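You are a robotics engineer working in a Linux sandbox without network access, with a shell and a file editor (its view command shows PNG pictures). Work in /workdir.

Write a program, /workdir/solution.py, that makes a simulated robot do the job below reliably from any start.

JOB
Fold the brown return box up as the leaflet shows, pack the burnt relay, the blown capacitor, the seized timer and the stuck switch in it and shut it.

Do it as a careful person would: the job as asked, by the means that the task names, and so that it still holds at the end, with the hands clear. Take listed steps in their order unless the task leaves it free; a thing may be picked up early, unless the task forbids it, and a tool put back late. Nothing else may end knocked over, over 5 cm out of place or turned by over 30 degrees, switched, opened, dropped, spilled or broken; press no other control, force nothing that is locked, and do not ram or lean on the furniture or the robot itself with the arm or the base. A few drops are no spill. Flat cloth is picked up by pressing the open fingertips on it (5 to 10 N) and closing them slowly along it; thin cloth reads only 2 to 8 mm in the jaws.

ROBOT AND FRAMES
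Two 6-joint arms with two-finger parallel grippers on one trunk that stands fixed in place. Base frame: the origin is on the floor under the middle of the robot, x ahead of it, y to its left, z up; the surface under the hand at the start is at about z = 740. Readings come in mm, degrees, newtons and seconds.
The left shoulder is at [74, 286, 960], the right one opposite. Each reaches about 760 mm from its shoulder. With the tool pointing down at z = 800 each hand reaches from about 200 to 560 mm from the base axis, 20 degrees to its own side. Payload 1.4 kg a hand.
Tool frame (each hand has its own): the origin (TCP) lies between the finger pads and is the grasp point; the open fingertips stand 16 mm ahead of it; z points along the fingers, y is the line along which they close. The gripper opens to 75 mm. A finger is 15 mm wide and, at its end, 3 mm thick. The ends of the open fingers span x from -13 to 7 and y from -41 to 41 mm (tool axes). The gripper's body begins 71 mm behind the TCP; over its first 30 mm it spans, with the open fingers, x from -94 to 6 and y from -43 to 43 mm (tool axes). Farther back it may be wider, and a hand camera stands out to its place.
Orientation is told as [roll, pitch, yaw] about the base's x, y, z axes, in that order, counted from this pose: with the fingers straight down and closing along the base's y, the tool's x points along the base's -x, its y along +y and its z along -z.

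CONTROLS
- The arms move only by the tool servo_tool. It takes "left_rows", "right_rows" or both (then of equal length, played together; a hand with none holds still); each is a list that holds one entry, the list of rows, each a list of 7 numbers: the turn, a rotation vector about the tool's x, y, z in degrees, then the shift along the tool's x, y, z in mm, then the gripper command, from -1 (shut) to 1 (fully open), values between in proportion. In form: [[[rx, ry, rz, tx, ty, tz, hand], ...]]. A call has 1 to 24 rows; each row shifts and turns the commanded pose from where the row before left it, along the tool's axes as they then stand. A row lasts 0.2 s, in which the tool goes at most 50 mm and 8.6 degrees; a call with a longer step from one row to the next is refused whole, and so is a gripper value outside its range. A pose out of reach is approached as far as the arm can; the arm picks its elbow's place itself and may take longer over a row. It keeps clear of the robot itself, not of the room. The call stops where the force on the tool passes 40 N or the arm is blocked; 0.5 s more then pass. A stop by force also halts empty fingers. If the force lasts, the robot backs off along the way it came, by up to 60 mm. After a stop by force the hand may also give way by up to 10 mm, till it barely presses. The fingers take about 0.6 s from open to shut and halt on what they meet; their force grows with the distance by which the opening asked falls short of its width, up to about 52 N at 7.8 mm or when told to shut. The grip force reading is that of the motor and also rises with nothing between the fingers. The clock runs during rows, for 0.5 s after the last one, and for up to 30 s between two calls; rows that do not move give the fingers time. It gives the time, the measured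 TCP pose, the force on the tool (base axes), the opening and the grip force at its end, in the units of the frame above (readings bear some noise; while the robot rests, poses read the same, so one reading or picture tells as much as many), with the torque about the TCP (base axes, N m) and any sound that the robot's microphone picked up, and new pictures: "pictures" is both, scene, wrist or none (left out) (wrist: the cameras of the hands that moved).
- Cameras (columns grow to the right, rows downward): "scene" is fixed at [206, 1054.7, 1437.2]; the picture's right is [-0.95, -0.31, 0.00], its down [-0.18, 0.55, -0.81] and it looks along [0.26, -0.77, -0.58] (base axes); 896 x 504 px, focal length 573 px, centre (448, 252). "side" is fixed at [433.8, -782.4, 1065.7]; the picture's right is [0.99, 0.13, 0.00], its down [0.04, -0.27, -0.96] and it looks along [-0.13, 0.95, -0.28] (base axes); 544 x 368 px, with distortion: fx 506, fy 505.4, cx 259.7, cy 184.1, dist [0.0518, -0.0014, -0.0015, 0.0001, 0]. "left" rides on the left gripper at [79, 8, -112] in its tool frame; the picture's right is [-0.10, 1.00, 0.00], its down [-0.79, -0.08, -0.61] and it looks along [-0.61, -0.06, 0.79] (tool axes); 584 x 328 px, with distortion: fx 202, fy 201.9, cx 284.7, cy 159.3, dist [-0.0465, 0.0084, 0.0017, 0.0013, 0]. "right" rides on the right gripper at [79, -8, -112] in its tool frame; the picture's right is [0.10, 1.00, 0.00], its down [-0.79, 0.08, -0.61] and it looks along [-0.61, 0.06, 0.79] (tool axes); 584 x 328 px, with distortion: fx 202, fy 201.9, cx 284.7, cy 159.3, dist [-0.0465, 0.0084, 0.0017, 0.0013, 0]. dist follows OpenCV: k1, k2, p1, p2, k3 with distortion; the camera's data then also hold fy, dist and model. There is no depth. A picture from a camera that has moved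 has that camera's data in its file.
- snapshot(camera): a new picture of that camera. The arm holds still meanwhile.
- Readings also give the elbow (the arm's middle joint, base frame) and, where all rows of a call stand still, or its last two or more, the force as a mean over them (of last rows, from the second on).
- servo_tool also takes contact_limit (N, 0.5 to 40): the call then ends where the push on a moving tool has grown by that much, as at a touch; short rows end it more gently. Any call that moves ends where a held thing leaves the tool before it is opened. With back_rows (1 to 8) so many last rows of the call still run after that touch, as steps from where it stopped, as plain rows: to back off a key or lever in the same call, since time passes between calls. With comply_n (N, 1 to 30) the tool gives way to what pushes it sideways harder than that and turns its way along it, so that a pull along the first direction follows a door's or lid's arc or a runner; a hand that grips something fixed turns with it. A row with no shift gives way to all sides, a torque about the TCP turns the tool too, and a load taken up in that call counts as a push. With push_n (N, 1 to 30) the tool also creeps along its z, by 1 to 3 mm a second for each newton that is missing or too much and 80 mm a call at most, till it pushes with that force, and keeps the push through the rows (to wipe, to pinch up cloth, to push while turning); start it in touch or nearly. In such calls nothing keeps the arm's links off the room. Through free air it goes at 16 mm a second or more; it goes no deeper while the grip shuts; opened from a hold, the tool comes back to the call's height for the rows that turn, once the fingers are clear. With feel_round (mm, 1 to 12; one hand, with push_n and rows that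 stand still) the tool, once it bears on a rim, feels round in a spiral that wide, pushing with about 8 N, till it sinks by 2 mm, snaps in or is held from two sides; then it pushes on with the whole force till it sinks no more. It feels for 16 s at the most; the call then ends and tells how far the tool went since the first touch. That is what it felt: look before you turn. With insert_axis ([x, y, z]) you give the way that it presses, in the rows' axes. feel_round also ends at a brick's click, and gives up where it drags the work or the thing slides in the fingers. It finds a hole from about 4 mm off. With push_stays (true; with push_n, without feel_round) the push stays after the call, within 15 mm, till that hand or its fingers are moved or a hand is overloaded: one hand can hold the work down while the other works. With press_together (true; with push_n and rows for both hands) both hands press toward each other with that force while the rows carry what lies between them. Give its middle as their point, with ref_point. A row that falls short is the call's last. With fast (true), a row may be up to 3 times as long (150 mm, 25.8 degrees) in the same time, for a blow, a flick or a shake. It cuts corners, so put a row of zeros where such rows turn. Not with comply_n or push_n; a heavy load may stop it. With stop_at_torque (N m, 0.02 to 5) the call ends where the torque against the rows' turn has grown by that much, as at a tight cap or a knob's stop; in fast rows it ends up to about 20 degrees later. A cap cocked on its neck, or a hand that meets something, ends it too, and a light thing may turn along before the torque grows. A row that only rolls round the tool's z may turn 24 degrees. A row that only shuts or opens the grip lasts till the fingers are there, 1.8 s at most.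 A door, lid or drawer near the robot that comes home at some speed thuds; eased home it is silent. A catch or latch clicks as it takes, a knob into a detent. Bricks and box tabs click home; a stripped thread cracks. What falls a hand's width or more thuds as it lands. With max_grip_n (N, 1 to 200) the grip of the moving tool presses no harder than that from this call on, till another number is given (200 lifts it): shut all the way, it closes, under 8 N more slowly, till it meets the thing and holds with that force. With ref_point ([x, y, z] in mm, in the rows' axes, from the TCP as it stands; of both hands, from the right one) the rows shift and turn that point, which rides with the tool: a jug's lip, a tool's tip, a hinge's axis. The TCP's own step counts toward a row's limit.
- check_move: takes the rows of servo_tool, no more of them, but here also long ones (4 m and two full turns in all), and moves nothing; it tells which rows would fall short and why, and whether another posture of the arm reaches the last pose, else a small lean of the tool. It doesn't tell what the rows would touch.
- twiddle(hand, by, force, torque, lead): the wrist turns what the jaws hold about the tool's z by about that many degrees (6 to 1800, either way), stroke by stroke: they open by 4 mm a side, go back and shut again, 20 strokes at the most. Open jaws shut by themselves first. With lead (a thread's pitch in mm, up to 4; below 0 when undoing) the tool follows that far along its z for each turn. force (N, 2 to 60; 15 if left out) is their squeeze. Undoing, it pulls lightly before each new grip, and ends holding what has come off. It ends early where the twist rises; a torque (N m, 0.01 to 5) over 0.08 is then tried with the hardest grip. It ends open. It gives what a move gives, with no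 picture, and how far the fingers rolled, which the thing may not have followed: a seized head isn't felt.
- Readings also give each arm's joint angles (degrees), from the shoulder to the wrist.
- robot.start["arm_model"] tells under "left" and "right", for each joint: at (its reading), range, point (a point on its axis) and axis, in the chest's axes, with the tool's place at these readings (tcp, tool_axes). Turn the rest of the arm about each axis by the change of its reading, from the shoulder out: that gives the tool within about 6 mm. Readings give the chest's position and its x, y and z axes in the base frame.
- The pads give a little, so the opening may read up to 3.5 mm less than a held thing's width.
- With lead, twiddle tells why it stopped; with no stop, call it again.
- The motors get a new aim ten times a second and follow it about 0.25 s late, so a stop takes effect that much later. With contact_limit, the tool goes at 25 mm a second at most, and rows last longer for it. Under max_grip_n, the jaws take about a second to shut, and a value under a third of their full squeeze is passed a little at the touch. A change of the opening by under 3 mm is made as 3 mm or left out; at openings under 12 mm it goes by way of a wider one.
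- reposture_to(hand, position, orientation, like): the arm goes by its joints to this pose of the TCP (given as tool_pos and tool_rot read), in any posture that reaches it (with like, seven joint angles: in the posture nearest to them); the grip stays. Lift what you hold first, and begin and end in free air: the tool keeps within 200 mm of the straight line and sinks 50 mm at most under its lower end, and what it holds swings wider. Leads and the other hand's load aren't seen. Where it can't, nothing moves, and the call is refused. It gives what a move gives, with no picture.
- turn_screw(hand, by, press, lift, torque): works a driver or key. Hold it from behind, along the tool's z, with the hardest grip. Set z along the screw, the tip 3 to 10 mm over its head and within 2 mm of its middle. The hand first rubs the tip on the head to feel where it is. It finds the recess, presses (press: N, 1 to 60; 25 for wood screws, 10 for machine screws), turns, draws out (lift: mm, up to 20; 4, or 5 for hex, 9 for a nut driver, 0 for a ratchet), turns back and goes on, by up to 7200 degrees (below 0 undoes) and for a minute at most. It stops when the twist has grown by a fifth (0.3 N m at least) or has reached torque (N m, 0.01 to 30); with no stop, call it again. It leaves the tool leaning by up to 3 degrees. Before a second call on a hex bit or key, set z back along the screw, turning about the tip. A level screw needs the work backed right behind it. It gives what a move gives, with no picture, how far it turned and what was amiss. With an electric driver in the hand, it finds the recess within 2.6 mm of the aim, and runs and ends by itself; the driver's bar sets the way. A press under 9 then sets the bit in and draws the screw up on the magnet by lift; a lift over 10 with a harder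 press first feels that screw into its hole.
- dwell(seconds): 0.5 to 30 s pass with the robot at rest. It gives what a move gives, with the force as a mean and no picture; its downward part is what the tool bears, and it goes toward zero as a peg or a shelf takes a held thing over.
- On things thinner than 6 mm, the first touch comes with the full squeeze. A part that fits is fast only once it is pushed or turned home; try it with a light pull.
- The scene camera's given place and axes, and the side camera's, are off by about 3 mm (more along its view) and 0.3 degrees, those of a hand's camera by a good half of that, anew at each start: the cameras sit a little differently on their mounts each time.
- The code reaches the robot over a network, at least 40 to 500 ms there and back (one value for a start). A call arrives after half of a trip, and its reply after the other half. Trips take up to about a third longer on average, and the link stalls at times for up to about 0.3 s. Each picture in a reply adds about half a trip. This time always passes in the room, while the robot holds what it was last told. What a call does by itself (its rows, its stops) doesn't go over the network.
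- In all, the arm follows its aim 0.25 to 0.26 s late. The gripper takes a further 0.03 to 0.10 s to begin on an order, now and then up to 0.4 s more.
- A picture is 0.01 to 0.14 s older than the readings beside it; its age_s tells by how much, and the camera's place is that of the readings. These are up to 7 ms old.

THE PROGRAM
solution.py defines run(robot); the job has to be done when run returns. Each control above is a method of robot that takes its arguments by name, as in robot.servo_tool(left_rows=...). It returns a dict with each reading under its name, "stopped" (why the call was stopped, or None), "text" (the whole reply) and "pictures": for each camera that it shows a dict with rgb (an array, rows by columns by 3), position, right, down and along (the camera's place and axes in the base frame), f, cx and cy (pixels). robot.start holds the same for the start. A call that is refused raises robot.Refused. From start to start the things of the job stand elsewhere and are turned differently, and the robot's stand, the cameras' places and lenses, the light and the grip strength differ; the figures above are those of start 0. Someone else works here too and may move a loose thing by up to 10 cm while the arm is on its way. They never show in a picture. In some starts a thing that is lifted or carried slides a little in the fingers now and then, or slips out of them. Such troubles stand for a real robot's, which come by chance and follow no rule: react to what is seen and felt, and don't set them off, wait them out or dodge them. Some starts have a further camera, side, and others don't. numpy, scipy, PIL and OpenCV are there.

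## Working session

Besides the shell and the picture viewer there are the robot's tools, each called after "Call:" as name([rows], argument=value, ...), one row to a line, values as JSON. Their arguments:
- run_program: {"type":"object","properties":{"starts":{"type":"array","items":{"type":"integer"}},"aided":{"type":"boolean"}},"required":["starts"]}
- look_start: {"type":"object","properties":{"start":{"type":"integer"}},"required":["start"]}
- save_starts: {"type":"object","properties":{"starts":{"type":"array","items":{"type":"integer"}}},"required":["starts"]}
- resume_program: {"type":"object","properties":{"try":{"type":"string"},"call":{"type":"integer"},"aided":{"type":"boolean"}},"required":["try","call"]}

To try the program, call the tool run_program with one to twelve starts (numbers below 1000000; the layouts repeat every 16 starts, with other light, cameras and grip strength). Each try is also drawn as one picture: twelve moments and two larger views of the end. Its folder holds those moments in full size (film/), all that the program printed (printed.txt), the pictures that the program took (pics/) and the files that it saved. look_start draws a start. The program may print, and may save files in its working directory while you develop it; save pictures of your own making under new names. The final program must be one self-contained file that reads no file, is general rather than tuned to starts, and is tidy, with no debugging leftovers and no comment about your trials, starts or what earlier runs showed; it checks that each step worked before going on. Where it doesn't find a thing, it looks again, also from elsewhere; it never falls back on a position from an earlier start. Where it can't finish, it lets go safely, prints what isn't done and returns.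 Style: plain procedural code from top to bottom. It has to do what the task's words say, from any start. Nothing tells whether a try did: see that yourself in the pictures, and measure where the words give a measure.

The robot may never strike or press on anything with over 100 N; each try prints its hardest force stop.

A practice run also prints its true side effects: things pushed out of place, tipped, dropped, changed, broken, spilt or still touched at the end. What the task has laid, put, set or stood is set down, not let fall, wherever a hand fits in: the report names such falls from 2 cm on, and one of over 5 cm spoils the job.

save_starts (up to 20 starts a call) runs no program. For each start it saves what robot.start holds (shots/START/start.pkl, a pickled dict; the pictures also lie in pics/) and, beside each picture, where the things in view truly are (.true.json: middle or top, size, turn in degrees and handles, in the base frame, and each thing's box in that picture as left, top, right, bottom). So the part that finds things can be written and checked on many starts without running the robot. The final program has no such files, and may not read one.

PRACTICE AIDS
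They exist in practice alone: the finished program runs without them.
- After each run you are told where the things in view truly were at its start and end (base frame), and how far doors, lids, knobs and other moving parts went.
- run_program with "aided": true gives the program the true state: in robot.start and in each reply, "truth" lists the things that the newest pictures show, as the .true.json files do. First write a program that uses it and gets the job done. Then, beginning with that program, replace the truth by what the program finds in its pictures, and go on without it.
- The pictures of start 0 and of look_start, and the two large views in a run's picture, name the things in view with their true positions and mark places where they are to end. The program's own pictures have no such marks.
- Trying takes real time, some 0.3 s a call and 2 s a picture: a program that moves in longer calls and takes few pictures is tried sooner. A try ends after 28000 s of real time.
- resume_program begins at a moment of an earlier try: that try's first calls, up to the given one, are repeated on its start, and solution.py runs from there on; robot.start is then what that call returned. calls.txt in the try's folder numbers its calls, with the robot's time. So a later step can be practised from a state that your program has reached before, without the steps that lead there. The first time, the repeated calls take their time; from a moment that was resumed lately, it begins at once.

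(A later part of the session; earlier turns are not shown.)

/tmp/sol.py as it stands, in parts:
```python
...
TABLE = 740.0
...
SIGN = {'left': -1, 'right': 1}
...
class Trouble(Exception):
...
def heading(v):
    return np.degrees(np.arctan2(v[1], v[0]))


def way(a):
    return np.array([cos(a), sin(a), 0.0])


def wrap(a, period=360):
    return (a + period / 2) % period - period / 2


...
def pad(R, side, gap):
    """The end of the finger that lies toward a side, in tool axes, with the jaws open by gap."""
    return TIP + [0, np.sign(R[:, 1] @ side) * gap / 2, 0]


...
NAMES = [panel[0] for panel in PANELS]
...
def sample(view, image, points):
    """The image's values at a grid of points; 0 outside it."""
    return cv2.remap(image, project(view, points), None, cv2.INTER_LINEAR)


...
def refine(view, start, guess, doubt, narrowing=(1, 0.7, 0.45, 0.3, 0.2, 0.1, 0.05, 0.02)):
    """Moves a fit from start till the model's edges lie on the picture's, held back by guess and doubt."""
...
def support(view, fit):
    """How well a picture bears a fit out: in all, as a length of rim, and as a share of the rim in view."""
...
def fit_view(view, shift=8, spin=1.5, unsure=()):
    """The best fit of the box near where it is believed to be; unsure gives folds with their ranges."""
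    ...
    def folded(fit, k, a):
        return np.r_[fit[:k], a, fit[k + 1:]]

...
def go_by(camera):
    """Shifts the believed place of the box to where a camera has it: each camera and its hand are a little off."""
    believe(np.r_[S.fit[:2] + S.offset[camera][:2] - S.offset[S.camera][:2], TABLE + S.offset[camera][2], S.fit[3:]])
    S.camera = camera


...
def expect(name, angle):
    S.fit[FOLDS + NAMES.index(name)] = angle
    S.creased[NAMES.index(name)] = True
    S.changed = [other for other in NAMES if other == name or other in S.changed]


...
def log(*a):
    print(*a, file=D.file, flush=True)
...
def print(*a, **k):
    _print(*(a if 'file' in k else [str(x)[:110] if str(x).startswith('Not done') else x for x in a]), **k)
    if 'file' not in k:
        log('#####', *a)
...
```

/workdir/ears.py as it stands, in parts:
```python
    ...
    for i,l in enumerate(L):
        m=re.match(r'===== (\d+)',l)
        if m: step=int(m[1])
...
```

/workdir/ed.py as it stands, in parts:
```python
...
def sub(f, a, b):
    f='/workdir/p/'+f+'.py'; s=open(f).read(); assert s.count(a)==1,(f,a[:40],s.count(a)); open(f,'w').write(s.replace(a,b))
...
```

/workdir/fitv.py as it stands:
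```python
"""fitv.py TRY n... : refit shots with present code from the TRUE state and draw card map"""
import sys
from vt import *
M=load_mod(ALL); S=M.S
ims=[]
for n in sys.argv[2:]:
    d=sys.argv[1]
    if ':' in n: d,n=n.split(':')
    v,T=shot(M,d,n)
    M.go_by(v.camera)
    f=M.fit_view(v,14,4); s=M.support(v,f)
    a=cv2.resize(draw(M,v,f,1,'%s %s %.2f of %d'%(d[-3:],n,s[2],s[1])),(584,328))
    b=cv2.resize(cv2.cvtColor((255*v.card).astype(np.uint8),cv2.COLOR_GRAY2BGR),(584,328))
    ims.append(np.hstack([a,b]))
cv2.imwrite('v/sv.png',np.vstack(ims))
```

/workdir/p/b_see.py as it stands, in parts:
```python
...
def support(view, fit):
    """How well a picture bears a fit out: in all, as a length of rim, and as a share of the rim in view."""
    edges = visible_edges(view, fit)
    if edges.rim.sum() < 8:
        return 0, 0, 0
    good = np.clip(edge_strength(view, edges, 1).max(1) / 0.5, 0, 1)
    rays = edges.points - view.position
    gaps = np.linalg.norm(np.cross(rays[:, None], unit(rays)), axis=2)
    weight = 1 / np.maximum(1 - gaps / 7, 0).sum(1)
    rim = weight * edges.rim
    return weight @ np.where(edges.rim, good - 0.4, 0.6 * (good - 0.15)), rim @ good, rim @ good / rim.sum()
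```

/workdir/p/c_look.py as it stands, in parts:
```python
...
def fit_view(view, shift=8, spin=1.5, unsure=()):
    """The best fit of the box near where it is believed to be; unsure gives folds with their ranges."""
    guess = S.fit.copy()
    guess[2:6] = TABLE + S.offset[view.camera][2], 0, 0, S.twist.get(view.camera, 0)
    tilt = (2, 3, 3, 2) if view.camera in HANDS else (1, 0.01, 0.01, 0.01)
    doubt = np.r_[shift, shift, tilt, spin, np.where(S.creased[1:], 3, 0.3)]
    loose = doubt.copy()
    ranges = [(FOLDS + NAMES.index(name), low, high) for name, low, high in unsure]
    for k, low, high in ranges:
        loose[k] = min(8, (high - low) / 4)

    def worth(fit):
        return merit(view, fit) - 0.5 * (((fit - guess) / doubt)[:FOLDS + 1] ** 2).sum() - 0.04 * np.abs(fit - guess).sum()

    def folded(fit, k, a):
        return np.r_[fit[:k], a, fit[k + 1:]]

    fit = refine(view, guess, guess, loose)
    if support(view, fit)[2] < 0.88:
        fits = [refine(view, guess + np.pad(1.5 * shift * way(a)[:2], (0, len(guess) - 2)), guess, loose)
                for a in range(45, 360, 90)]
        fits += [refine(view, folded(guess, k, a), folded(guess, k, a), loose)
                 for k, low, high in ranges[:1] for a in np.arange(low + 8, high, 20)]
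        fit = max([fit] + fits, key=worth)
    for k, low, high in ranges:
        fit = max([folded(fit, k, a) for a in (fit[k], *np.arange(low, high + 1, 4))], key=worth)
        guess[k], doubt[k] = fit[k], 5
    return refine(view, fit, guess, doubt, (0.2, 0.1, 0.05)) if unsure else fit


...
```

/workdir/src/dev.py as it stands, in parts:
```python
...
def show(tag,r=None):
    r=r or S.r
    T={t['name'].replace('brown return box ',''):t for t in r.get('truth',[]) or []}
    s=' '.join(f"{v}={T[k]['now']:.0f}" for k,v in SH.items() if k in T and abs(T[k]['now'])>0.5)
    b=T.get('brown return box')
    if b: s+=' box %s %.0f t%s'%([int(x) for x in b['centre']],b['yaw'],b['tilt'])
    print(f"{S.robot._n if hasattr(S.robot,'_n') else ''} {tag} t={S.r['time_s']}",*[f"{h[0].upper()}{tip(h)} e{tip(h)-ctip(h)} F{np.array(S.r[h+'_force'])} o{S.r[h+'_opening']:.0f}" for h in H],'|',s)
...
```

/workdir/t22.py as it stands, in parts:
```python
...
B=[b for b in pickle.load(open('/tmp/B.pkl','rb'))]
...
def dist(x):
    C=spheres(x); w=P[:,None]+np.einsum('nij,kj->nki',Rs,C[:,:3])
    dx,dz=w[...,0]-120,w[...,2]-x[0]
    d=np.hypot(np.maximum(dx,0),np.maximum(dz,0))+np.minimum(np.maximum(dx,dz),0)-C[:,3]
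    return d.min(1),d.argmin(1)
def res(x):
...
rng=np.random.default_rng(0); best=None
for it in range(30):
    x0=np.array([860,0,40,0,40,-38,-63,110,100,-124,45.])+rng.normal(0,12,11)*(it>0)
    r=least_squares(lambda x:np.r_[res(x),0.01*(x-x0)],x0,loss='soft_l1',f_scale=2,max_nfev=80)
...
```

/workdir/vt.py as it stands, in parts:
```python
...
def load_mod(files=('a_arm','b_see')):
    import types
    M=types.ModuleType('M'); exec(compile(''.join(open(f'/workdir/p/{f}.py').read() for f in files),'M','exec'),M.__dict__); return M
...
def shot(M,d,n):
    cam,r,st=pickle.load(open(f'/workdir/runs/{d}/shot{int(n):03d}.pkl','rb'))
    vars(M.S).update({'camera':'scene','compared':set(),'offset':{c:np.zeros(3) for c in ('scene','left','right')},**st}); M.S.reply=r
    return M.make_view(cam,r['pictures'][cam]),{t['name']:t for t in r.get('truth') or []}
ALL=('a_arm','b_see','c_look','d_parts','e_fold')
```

View /workdir/v/sv.png

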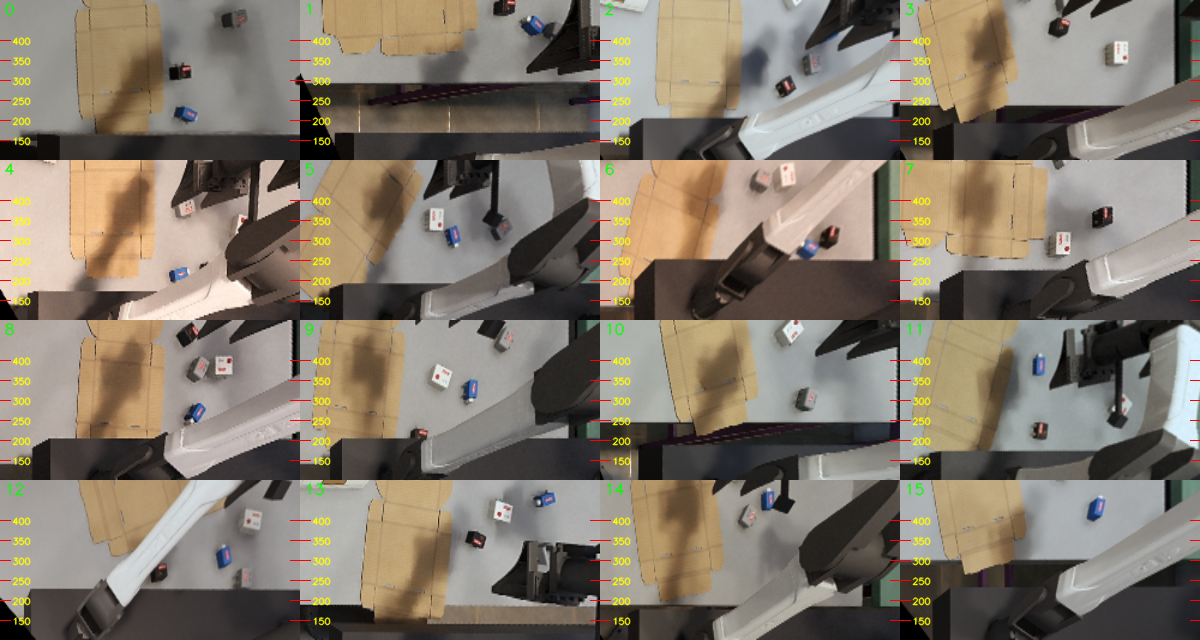

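```bash
cd /workdir && cat t13.py; cat ed.py; grep -n "wing" runs/059_start174/log.txt | grep FIT | cut -c1-260
```

```text
"""t13.py TRY...: refits every saved look and compares with the truth"""
import sys,re,glob
from vt import *
M=load_mod(ALL); S=M.S
SH={'right front ear':'RFe','left front ear':'LFe','right back ear':'RBe','left back ear':'LBe','right side':'RS','left side':'LS','front wall':'FW','wall top':'WT','inner wall':'IW','back wall':'BW','lid':'LID','left wing':'LW','right wing':'RW','flap':'FL'}
Z={}
if "old" in sys.argv: Z={"104":(0.5,-1.5),"111":(-5.5,-1.5)}; sys.argv.remove("old")
for d in sys.argv[1:]:
    lo,hi=0,9999
    if ':' in d: d,lo,hi=d.split(':'); lo,hi=int(lo),int(hi)
    L=open(f'runs/{d}/log.txt').read().split('\n')
    for i,l in enumerate(L):
        m=re.match(r'(\d+) +(\S*)(look|look_debug)? (left|right) TRUE',l)
        if not m or not lo<=int(m[1])<=hi or 'FIT' not in L[i+1]: continue
        a=re.search(r'(\[\d+, [\d.]+, \[.*\]\])',L[i+1]); args=eval(a[1]) if a else [8,1.5,[]]
        v,T=shot(M,d,m[1]); b=T.get('brown return box')
        if m[4] not in S.compared: args[0]=16
        S.offset["left"][2],S.offset["right"][2]=Z.get(d[-3:],(S.offset["left"][2],S.offset["right"][2])); M.go_by(m[4]); t=time.time(); f=M.fit_view(v,*args); t=time.time()-t
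        tr={k.replace('brown return box ','').replace('lid wing','wing').replace('lid flap','flap'):x.get('now') for k,x in T.items()}
        s=' '.join('%s=%.0f/%.0f'%(SH[n],f[6+k],tr[n]) for k,n in enumerate(M.NAMES) if k and tr.get(n) is not None and (abs(f[6+k]-tr[n])>4 or n in [u[0] for u in args[2]]))
        print(d[-8:],m[1],m[4][0],'d',np.round(f[:3]-b['centre']) if b else '','yaw %.1f'%M.wrap(f[6]-b['yaw']-90) if b else '',s,'good %.2f'%M.support(v,f)[2],'%.1fs'%t)
import re
def sub(f, a, b):
    f='/workdir/p/'+f+'.py'; s=open(f).read(); assert s.count(a)==1,(f,a[:40],s.count(a)); open(f,'w').write(s.replace(a,b))
def fn(f, name, new):
    f='/workdir/p/'+f+'.py'; s=open(f).read(); m=re.search(r'^def %s\(.*?(?=^\n^\n|\Z)'%name, s, re.S|re.M); assert m,name
    open(f,'w').write(s[:m.start()]+(new.strip('\n')+'\n'+s[m.end():] if new else s[m.end()+2:]))
430:        FIT FW=93 WT=90 IW=90 BW=15 LID=2 LS=89 LFe=89 LBe=86 RS=89 RFe=89 RBe=86 RW=92 box(302,-45,738,-1) err(2,-0,1) off(-7,-1,-1) good 0.92 of 44 [14, 4, [('back wall', 0, 36), ('right wing', 0, 112)]] cpu 0.1
448:        FIT FW=93 WT=90 IW=90 BW=18 LS=89 LFe=89 LBe=86 LW=96 RS=89 RFe=89 RBe=86 RW=99 box(303,-22,745,-0) err(-5,3,-3) off(1,2,5) good 0.73 of 34 [14, 4, [('back wall', 0, 36), ('left wing', 0, 112)]] cpu 0.3
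```

```bash
cd /workdir && python3 fitv.py 059_start174 344 358 345 2>&1 | tail -1; python3 fitv.py 059_start174 344 358 346
```

```text
FileNotFoundError: [Errno 2] No such file or directory: '/workdir/runs/059_start174/shot345.pkl'
```

View /workdir/v/sv.png

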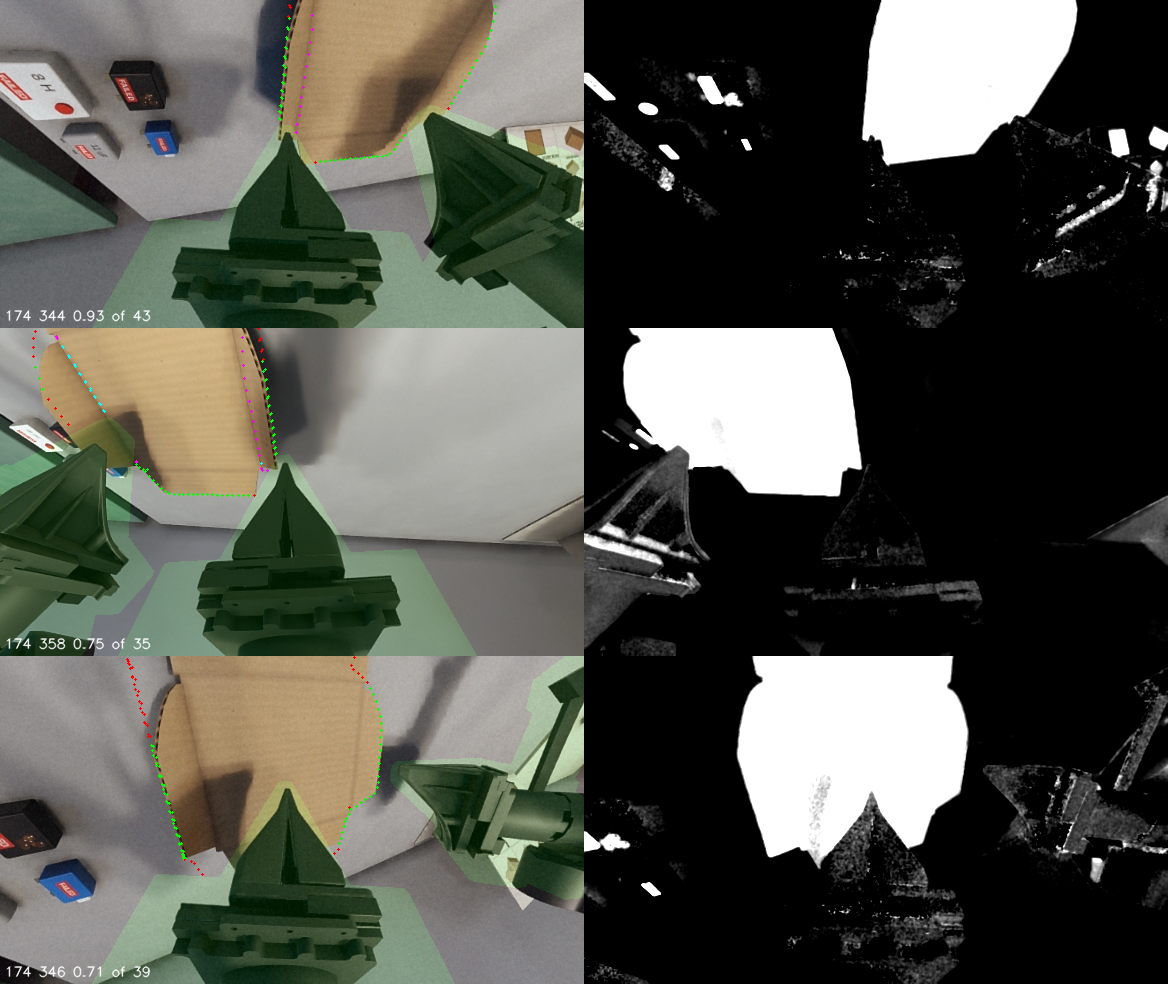

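```bash
cd /workdir && python3 - <<'EOF'
from ed import *
sub('b_see','''    fit = refine(view, guess, guess, loose)
    if support(view, fit)[2] < 0.88:
        fits = [refine(view, guess + np.pad(1.5 * shift * way(a)[:2], (0, len(guess) - 2)), guess, loose)
                for a in range(45, 360, 90)]
        fits += [refine(view, folded(guess, k, a), folded(guess, k, a), loose)
                 for k, low, high in ranges[:1] for a in np.arange(low + 8, high, 20)]
        fit = max([fit] + fits, key=worth)
''','''    starts = [guess] + [folded(guess, k, a) for k, low, high in ranges[:1] for a in np.arange(low + 8, high, 20)]
    fit = max([refine(view, start, start, loose) for start in starts], key=worth)
    if support(view, fit)[2] < 0.88:
        starts = [guess + np.pad(1.5 * shift * way(a)[:2], (0, len(guess) - 2)) for a in range(45, 360, 90)]
        fit = max([fit] + [refine(view, start, guess, loose) for start in starts], key=worth)
''')
sub('b_see','''    rim = weight * edges.rim
    return''','''    x, y, _ = (view.position + rays * (TABLE - view.position[2]) / np.minimum(rays[:, 2:], -1)).T
    off_table = (x < 305) | (x > 760) | (y < -380) | (x > 470) & (y > 280)
    merged = off_table & (sample(view, view.card, (edges.points + 3 * edges.normal)[None])[0] > 0.5)
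    rim = weight * edges.rim * np.where(merged, good + 0.01, 1)
    return''')
sub('b_see','''    """How well a picture bears a fit out: in all, as a length of rim, and as a share of the rim in view."""''',
'''    """How well a picture bears a fit out: in all, as a length of rim, and as a share of the rim that can show.

    Beyond the bare table the ground may be as brown as the card."""''')
EOF
cat > t23.py <<'EOF'
import sys,re,glob
from vt import *
M=load_mod(ALL); S=M.S
for d in ('059_start130','059_start166','059_start170','059_start174','059_start175','055_start104'):
    L=open(f'runs/{d}/log.txt').read().split('\n'); step=0; true={}
    for i,l in enumerate(L):
        m=re.match(r'===== (\d+)',l)
        if m: step=int(m[1])
        m=re.match(r'(\d+) +(\S*) (left|right) TRUE',l)
        if m and step in (12,13) and 'poise' in m[2]:
            v,T=shot(M,d,m[1]); b=T.get('brown return box')
            tr={k.replace('brown return box ','').replace('lid wing','wing').replace('lid flap','flap'):x.get('now') for k,x in T.items()}
            out=''
            for name,other in (('right wing','left wing'),('left wing','right wing')):
              if tr.get(name) is None: continue
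              for start in (93,50):
                v,T=shot(M,d,m[1]); M.go_by(m[3]); M.expect(name,start); M.expect(other,tr.get(other) or 0)
                f=M.fit_view(v,10,3,[(name,0,112),('back wall',0,36)])
                out+=' %s %.0f/%.0f(%.2f)'%(name[0],f[6+M.NAMES.index(name)],tr[name],M.support(v,f)[2])
            print(d[-3:],m[1],m[3][0],out)
EOF
python3 t23.py
```

```text
130 363 l  r 2/1(0.98) r 3/1(0.98) l 5/1(0.98) l 35/1(0.94)
130 377 r  r 53/49(0.98) r 53/49(0.98) l 3/1(0.98) l 25/1(0.81)
130 390 r  r 50/49(0.95) r 50/49(0.95) l 23/22(0.95) l 26/22(0.94)
130 405 r  r 50/49(0.97) r 50/49(0.97) l 27/23(0.97) l 46/23(0.92)
130 428 r  r 50/49(0.99) r 50/49(0.99) l 63/48(0.99) l 50/48(0.99)
130 444 r  r 51/49(0.91) r 50/49(0.91) l 60/52(0.91) l 52/52(0.91)
130 453 r  r 51/49(0.92) r 53/49(0.93) l 64/52(0.93) l 57/52(0.93)
166 395 l  r 2/1(0.92) r 2/1(0.92) l 24/1(0.89) l 24/1(0.89)
166 413 r  r 55/54(0.94) r 55/54(0.94) l 2/1(0.96) l 2/1(0.96)
170 384 l  r 1/1(0.98) r 1/1(0.98) l 7/1(0.97) l 4/1(0.97)
170 398 r  r 54/51(0.87) r 54/51(0.87) l 2/1(0.87) l 1/1(0.87)
170 413 r  r 51/51(0.97) r 51/51(0.97) l 60/50(0.95) l 49/50(0.95)
174 331 l  r 3/1(0.92) r 3/1(0.92) l 5/1(0.94) l -0/1(0.92)
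174 346 r  r 54/50(0.99) r 54/50(0.99) l 2/2(0.98) l 20/2(0.84)
175 370 l  r 0/1(0.93) r 0/1(0.93) l 0/1(0.93) l 0/1(0.93)
175 396 r  r 7/1(0.97) r 25/1(0.94) l 0/1(0.97) l 0/1(0.97)
175 409 r  r 6/1(0.95) r 6/1(0.95) l 1/1(0.95) l 1/1(0.95)
175 416 r  r 11/1(0.97) r 25/1(0.92) l 0/1(0.97) l 0/1(0.97)
104 338 l  r 4/1(0.97) r 4/1(0.97) l 11/1(0.99) l 23/1(0.94)
104 363 l  r 91/92(0.97) r 91/92(0.97) l 6/2(0.96) l 6/2(0.96)
104 376 r  r 95/96(0.99) r 95/96(0.99) l -0/1(0.99) l 1/1(0.99)
104 393 r  r 97/96(0.98) r 96/96(0.97) l -2/0(0.96) l -1/0(0.97)Traceback (most recent call last):
  File "<stdin>", line 2, in <module>
  File "/workdir/ed.py", line 3, in sub
    f='/workdir/p/'+f+'.py'; s=open(f).read(); assert s.count(a)==1,(f,a[:40],s.count(a)); open(f,'w').write(s.replace(a,b))
                                                      ^^^^^^^^^^^^^
AssertionError: ('/workdir/p/b_see.py', '    fit = refine(view, guess, guess, loo', 0)
```

```bash
cd /workdir && grep -n "^def fit_view\|^def support" p/*.py && python3 - <<'EOF'
from ed import *
sub('c_look','''    fit = refine(view, guess, guess, loose)
    if support(view, fit)[2] < 0.88:
        fits = [refine(view, guess + np.pad(1.5 * shift * way(a)[:2], (0, len(guess) - 2)), guess, loose)
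                for a in range(45, 360, 90)]
        fits += [refine(view, folded(guess, k, a), folded(guess, k, a), loose)
                 for k, low, high in ranges[:1] for a in np.arange(low + 8, high, 20)]
        fit = max([fit] + fits, key=worth)
''','''    starts = [guess] + [folded(guess, k, a) for k, low, high in ranges[:1] for a in np.arange(low + 8, high, 20)]
    fit = max([refine(view, start, start, loose) for start in starts], key=worth)
    if support(view, fit)[2] < 0.88:
        starts = [guess + np.pad(1.5 * shift * way(a)[:2], (0, len(guess) - 2)) for a in range(45, 360, 90)]
        fit = max([fit] + [refine(view, start, guess, loose) for start in starts], key=worth)
''')
sub('b_see','''    rim = weight * edges.rim
    return''','''    x, y, _ = (view.position + rays * (TABLE - view.position[2]) / np.minimum(rays[:, 2:], -1)).T
    off_table = (x < 305) | (x > 760) | (y < -380) | (x > 470) & (y > 280)
    merged = off_table & (sample(view, view.card, (edges.points + 3 * edges.normal)[None])[0] > 0.5)
    rim = weight * edges.rim * np.where(merged, good + 0.01, 1)
    return''')
sub('b_see','''    """How well a picture bears a fit out: in all, as a length of rim, and as a share of the rim in view."""''',
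'''    """How well a picture bears a fit out: in all, as a length of rim, and as a share of the rim that can show.

    Beyond the bare table the ground may be as brown as the card."""''')
EOF
python3 t23.py | head -16; python3 t13.py 059_start175:284:420 | cut -c1-130
```

```text
p/b_see.py:230:def support(view, fit):
p/c_look.py:34:def fit_view(view, shift=8, spin=1.5, unsure=()):
130 363 l  r 3/1(0.98) r 3/1(0.98) l 5/1(0.98) l 5/1(0.98)
130 377 r  r 53/49(0.98) r 53/49(0.98) l 3/1(0.98) l 25/1(0.81)
130 390 r  r 50/49(0.95) r 50/49(0.95) l 23/22(0.95) l 23/22(0.95)
130 405 r  r 50/49(0.97) r 50/49(0.97) l 27/23(0.97) l 27/23(0.97)
130 428 r  r 50/49(0.99) r 50/49(0.99) l 63/48(0.99) l 50/48(0.99)
130 444 r  r 50/49(0.91) r 50/49(0.91) l 60/52(0.91) l 52/52(0.91)
130 453 r  r 51/49(0.92) r 51/49(0.92) l 65/52(0.93) l 57/52(0.93)
166 395 l  r 2/1(0.92) r 2/1(0.92) l 24/1(0.89) l 24/1(0.89)
166 413 r  r 55/54(0.94) r 55/54(0.94) l 2/1(0.96) l 2/1(0.96)
170 384 l  r 1/1(0.98) r 1/1(0.98) l 7/1(0.97) l 7/1(0.97)
170 398 r  r 54/51(0.87) r 54/51(0.87) l 2/1(0.87) l 1/1(0.87)
170 413 r  r 51/51(0.97) r 51/51(0.97) l 60/50(0.95) l 52/50(0.97)
174 331 l  r 3/1(0.92) r 3/1(0.92) l 5/1(0.94) l 5/1(0.94)
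174 346 r  r 54/50(0.99) r 54/50(0.99) l 2/2(0.98) l 20/2(0.84)
175 370 l  r 0/1(0.93) r 0/1(0.93) l 0/1(0.93) l 0/1(0.93)
175 396 r  r 7/1(0.97) r 7/1(0.97) l 0/1(0.97) l 0/1(0.97)
start175 287 r d [ 2.  5. -3.] yaw -1.8  good 0.96 0.0s
start175 296 r d [-3.  3. -3.] yaw -0.1  good 0.94 0.0s
start175 305 l d [-1. -5. -3.] yaw -0.2 LS=83/90 good 0.92 0.0s
start175 317 l d [ 0. -1. -2.] yaw -0.4 RBe=84/77 good 0.90 0.0s
start175 319 r d [ 2.  7. -2.] yaw -0.0 FW=19/22 RS=87/91 RBe=84/73 good 0.82 0.5s
start175 348 r d [-1. -0. -4.] yaw -0.2 RBe=84/71 good 0.98 0.0s
start175 370 l d [-2. -4. -4.] yaw 0.7 BW=6/1 LID=-6/-1 RBe=84/72 good 0.93 0.0s
start175 371 r d [ 0.  1. -2.] yaw 0.1 BW=6/1 LID=-6/-1 RBe=84/72 good 0.96 0.0s
start175 380 r d [-19. -21.  -2.] yaw -7.0 BW=11/0 LID=-6/-1 RBe=84/72 RW=96/1 good 0.71 0.2s
start175 396 r d [-3.  9. -3.] yaw -0.3 BW=7/1 LID=-8/-1 RBe=84/72 RW=98/1 good 0.67 0.1s
start175 397 l d [-1.  2. -5.] yaw 0.3 BW=7/1 LID=-7/-1 RBe=84/72 RW=98/1 good 0.67 0.1s
start175 407 l d [-4. 10. -5.] yaw -0.8 BW=6/0 LID=-6/-0 LW=26/1 RBe=84/72 RW=100/1 good 0.74 0.2s
```

```bash
cd /workdir && ./lg 059_start130 284 312 | sed 's/ box([^)]*)$//' | cut -c1-170; ./lg 059_start130 386 404 | cut -c1-200
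```

```text
284 r:  box(381,-169,741,90) |   box(379,-175,739,86) 0.96
285 take_wall R(-89,-32,26) e(5,3,-2) F(-1,1,2) o40
286 settle R(-91,-33,26) e(6,5,-5) F(1,2,0) o40
287 grip R(-92,-36,25) e(4,2,-5) F(1,0,1) o2
288 rock R(-91,-77,56) e(15,10,12) F(-2,0,17) o2
289 rock R(-88,-36,29) e(3,-1,1) F(-2,-2,4) o2
293 l: LS=85 FW=22 box(385,-182,741,86) |   box(385,-179,740,85) 0.93
294 pin L(0,27,-1) e(44,-53,91) F(-1,2,21)
295 r:  box(385,-183,741,86) |   box(395,-181,742,84) 0.90
296 get_under R(3,-210,3) e(4,2,12) F(2,-3,6)
297 get_under R(5,-174,3) e(5,-5,-3) F(2,-3,2)
298 roll_front R(1,-112,79) e(2,-8,-10) F(2,-3,-2) IW=4 WT=5 FW=67 BW=4 RBe=86 LBe=89 RFe=88 RS=89 LS=84 LFe=88
299 roll_front R(3,-65,48) e(6,-8,0) F(1,-4,1) o46 WT=62 IW=12 FW=91 RFe=108 BW=4 RBe=86 LBe=89 LFe=100 RS=89 LS=84
300 roll_front R(3,-68,44) e(7,-5,7) F(1,-6,7) o35 WT=64 IW=21 FW=91 RFe=106 BW=4 RBe=86 LBe=89 LFe=100 RS=89 LS=85
301 roll_front R(3,-70,40) e(8,-4,15) F(0,-6,12) o29 WT=61 IW=45 FW=91 RFe=99 BW=4 LBe=89 RBe=86 LFe=98 RS=89 LS=86
302 roll_front R(3,-70,21) e(5,-11,10) F(-1,-2,7) o28 WT=97 IW=46 FW=91 RFe=93 BW=4 LFe=93 LBe=89 RBe=86 LS=90 RS=90
303 roll_front R(3,-74,20) e(3,-6,7) F(0,-1,5) o22 WT=98 IW=56 FW=91 RFe=92 BW=4 LFe=92 LBe=89 RBe=86 LS=90 RS=90
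304 roll_front R(3,-75,20) e(2,-3,7) F(-1,-2,8) o19 WT=94 IW=64 FW=90 RFe=90 BW=4 LFe=91 LBe=89 RBe=86 LS=90 RS=90
305 roll_front R(3,-76,21) e(2,-2,7) F(-1,-4,8) o17 WT=89 IW=73 FW=89 RFe=90 BW=4 LFe=90 LBe=89 RBe=86 LS=89 RS=90
306 grip R(3,-76,21) e(2,-2,7) F(-1,-3,7) o17
##### Trouble when trying to fold the front wall: the inner wall did not roll in.
312 s: WT=52 IW=39 FW=51 box(385,-183,741,86) | LOCATE scene False IW=32 box(379,-184,740,84) 
386 sweep L(-49,209,88) e(-4,-2,-6) F(-1,-2,-1)
388 l: LW=22 box(304,-32,741,0) |  LW=31 RW=99 box(297,-25,737,-1) 0.77
391 s:  box(304,-32,741,0) | LOCATE scene True LW=30 RW=99 box(311,-39,740,4) 
391 s:  box(304,-32,741,0) |  LW=30 RW=99 box(335,-32,744,4) 0.20
392 l:  box(304,-32,741,0) |  LW=36 RW=99 box(304,-21,737,3) 0.79
393 get_under L(-155,221,4) e(-1,3,17) F(-1,-3,3)
394 get_under L(-103,220,8) e(-5,-1,1) F(-1,-3,1)
395 pin R(20,232,38) e(-35,27,94) F(0,-2,0)
!! ["right hand out of reach, : row 7 (row 7: the arm can't take that pose from this posture; short by 4.0 mm and 0.0 degrees)"]
##### Trouble when trying to fold the left wing: the right hand could not hold the card down.
397 unpin R(21,227,30) e(-3,-4,-80) F(1,-2,0)
!! ["right hand out of reach, : row 1 (row 1: the arm can't take that pose from this posture; short by 4.0 mm and 1.0 degrees)"]
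401 s:  box(303,-38,741,1) | LOCATE scene False LFe=85 RW=99 box(286,-43,740,3) 
403 r:  box(303,-38,741,1) | LOCATE right True RW=99 box(304,-39,743,-3) 
```

```bash
cd /workdir && python3 - <<'EOF'
s=open('t22.py').read()
s=s.replace("    return d.min(1),d.argmin(1)","    e=np.hypot(w[:,3:,0]-x[11],w[:,3:,1]+300*sg[:,None])-x[12]\n    d=np.hstack([d,e]); return d.min(1),d.argmin(1)")
s=s.replace("100,-124,45.])+rng.normal(0,12,11)","100,-124,45.,80,55])+rng.normal(0,12,13)").replace('[:26]','[:12]')
s+='''
for i in np.argsort(d)[:8]:
    h,p,R,w=B[i]; s=SIGN[h]; z=R[:,2]
    print(w,h[0],round(d[i]),k[i],(p*[1,s,1]).round(),'yaw %.0f tilt %.0f %.0f'%(wrap(heading(-R[:,0]))*s,np.degrees(np.arcsin(z[0])),np.degrees(np.arcsin(z[1]))*s))
'''
open('t22.py','w').write(s)
EOF
python3 t22.py
```

```text
3902.586333557181 [ 848.    4.   50.   -3.   43.  -40.  -78.  117.  105. -126.   41.   85.
   35.] [ 48  59 139  69  53] [-23.8 -18.5 -10.    0.1   5.4   9.2  13.1  34.2  72.2]
l 72 0 [ 168. -262.  950.] yaw -60 tilt 6 2 [ -4. -38. 133.  80.  88.  57.] [ 105. -180. 1088.]
r 61 1 [ 212. -307.  950.] yaw -81 tilt 30 -24 [ 25. -55. 142.  72. 125.  91.] [ 128. -166. 1004.]
l 60 0 [ 200. -249.  950.] yaw -60 tilt 34 -11 [ 42. -53. 141.  72. 121.  91.] [  78. -146. 1015.]
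l 54 0 [ 219. -240.  950.] yaw -75 tilt 38 13 [-22. -65. 151.  60.  64.  62.] [ 106. -175. 1063.]
r 44 0 [ 185. -292.  910.] yaw 56 tilt 5 36 [-28. -23. 138.  78.  56. -92.] [ 125. -443.  968.]
r 40 0 [ 177. -296.  910.] yaw 69 tilt -2 -0 [ 18. -27. 138.  72.  89. -51.] [ 146. -389. 1052.]
r 36 1 [ 195. -306.  910.] yaw -78 tilt 6 -2 [-20. -34. 140.  67.  89.  59.] [ 160. -205. 1044.]
l 35 0 [ 185. -204.  910.] yaw -82 tilt 3 9 [ 11. -36. 144.  67.  82.  93.] [ 162. -129. 1063.]
l 33 0 [ 222. -299.  910.] yaw -94 tilt 24 -7 [-13. -54. 151.  59.  92.  79.] [ 172. -182. 1026.]
l 32 1 [ 168. -329.  910.] yaw 34 tilt 6 -6 [  6. -36. 141.  69.  96. -28.] [  70. -371. 1045.]
r 29 1 [ 191. -274.  910.] yaw -49 tilt 13 8 [-15. -38. 144.  64.  79.  34.] [  92. -218. 1039.]
l 24 4 [ 207. -271.  910.] yaw 5 tilt 12 34 [-24. -21. 139.  65.  54. -35.] [  83. -356.  994.]
body l -24 4 [ 168. -250.  910.] yaw 16 tilt -4 5
body r -22 4 [ 195. -328.  760.] yaw -9 tilt -2 -3
body l -22 4 [ 226. -272.  910.] yaw 9 tilt 12 2
body r -20 0 [ 150. -281.  743.] yaw 1 tilt -20 -25
body l -20 2 [239. -88. 805.] yaw 154 tilt 0 -0
body l -20 2 [218. -80. 785.] yaw 24 tilt 25 -19
body l -19 2 [266. -71. 743.] yaw 88 tilt 32 1
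body r -19 4 [ 180. -276.  910.] yaw 8 tilt 0 -2
```

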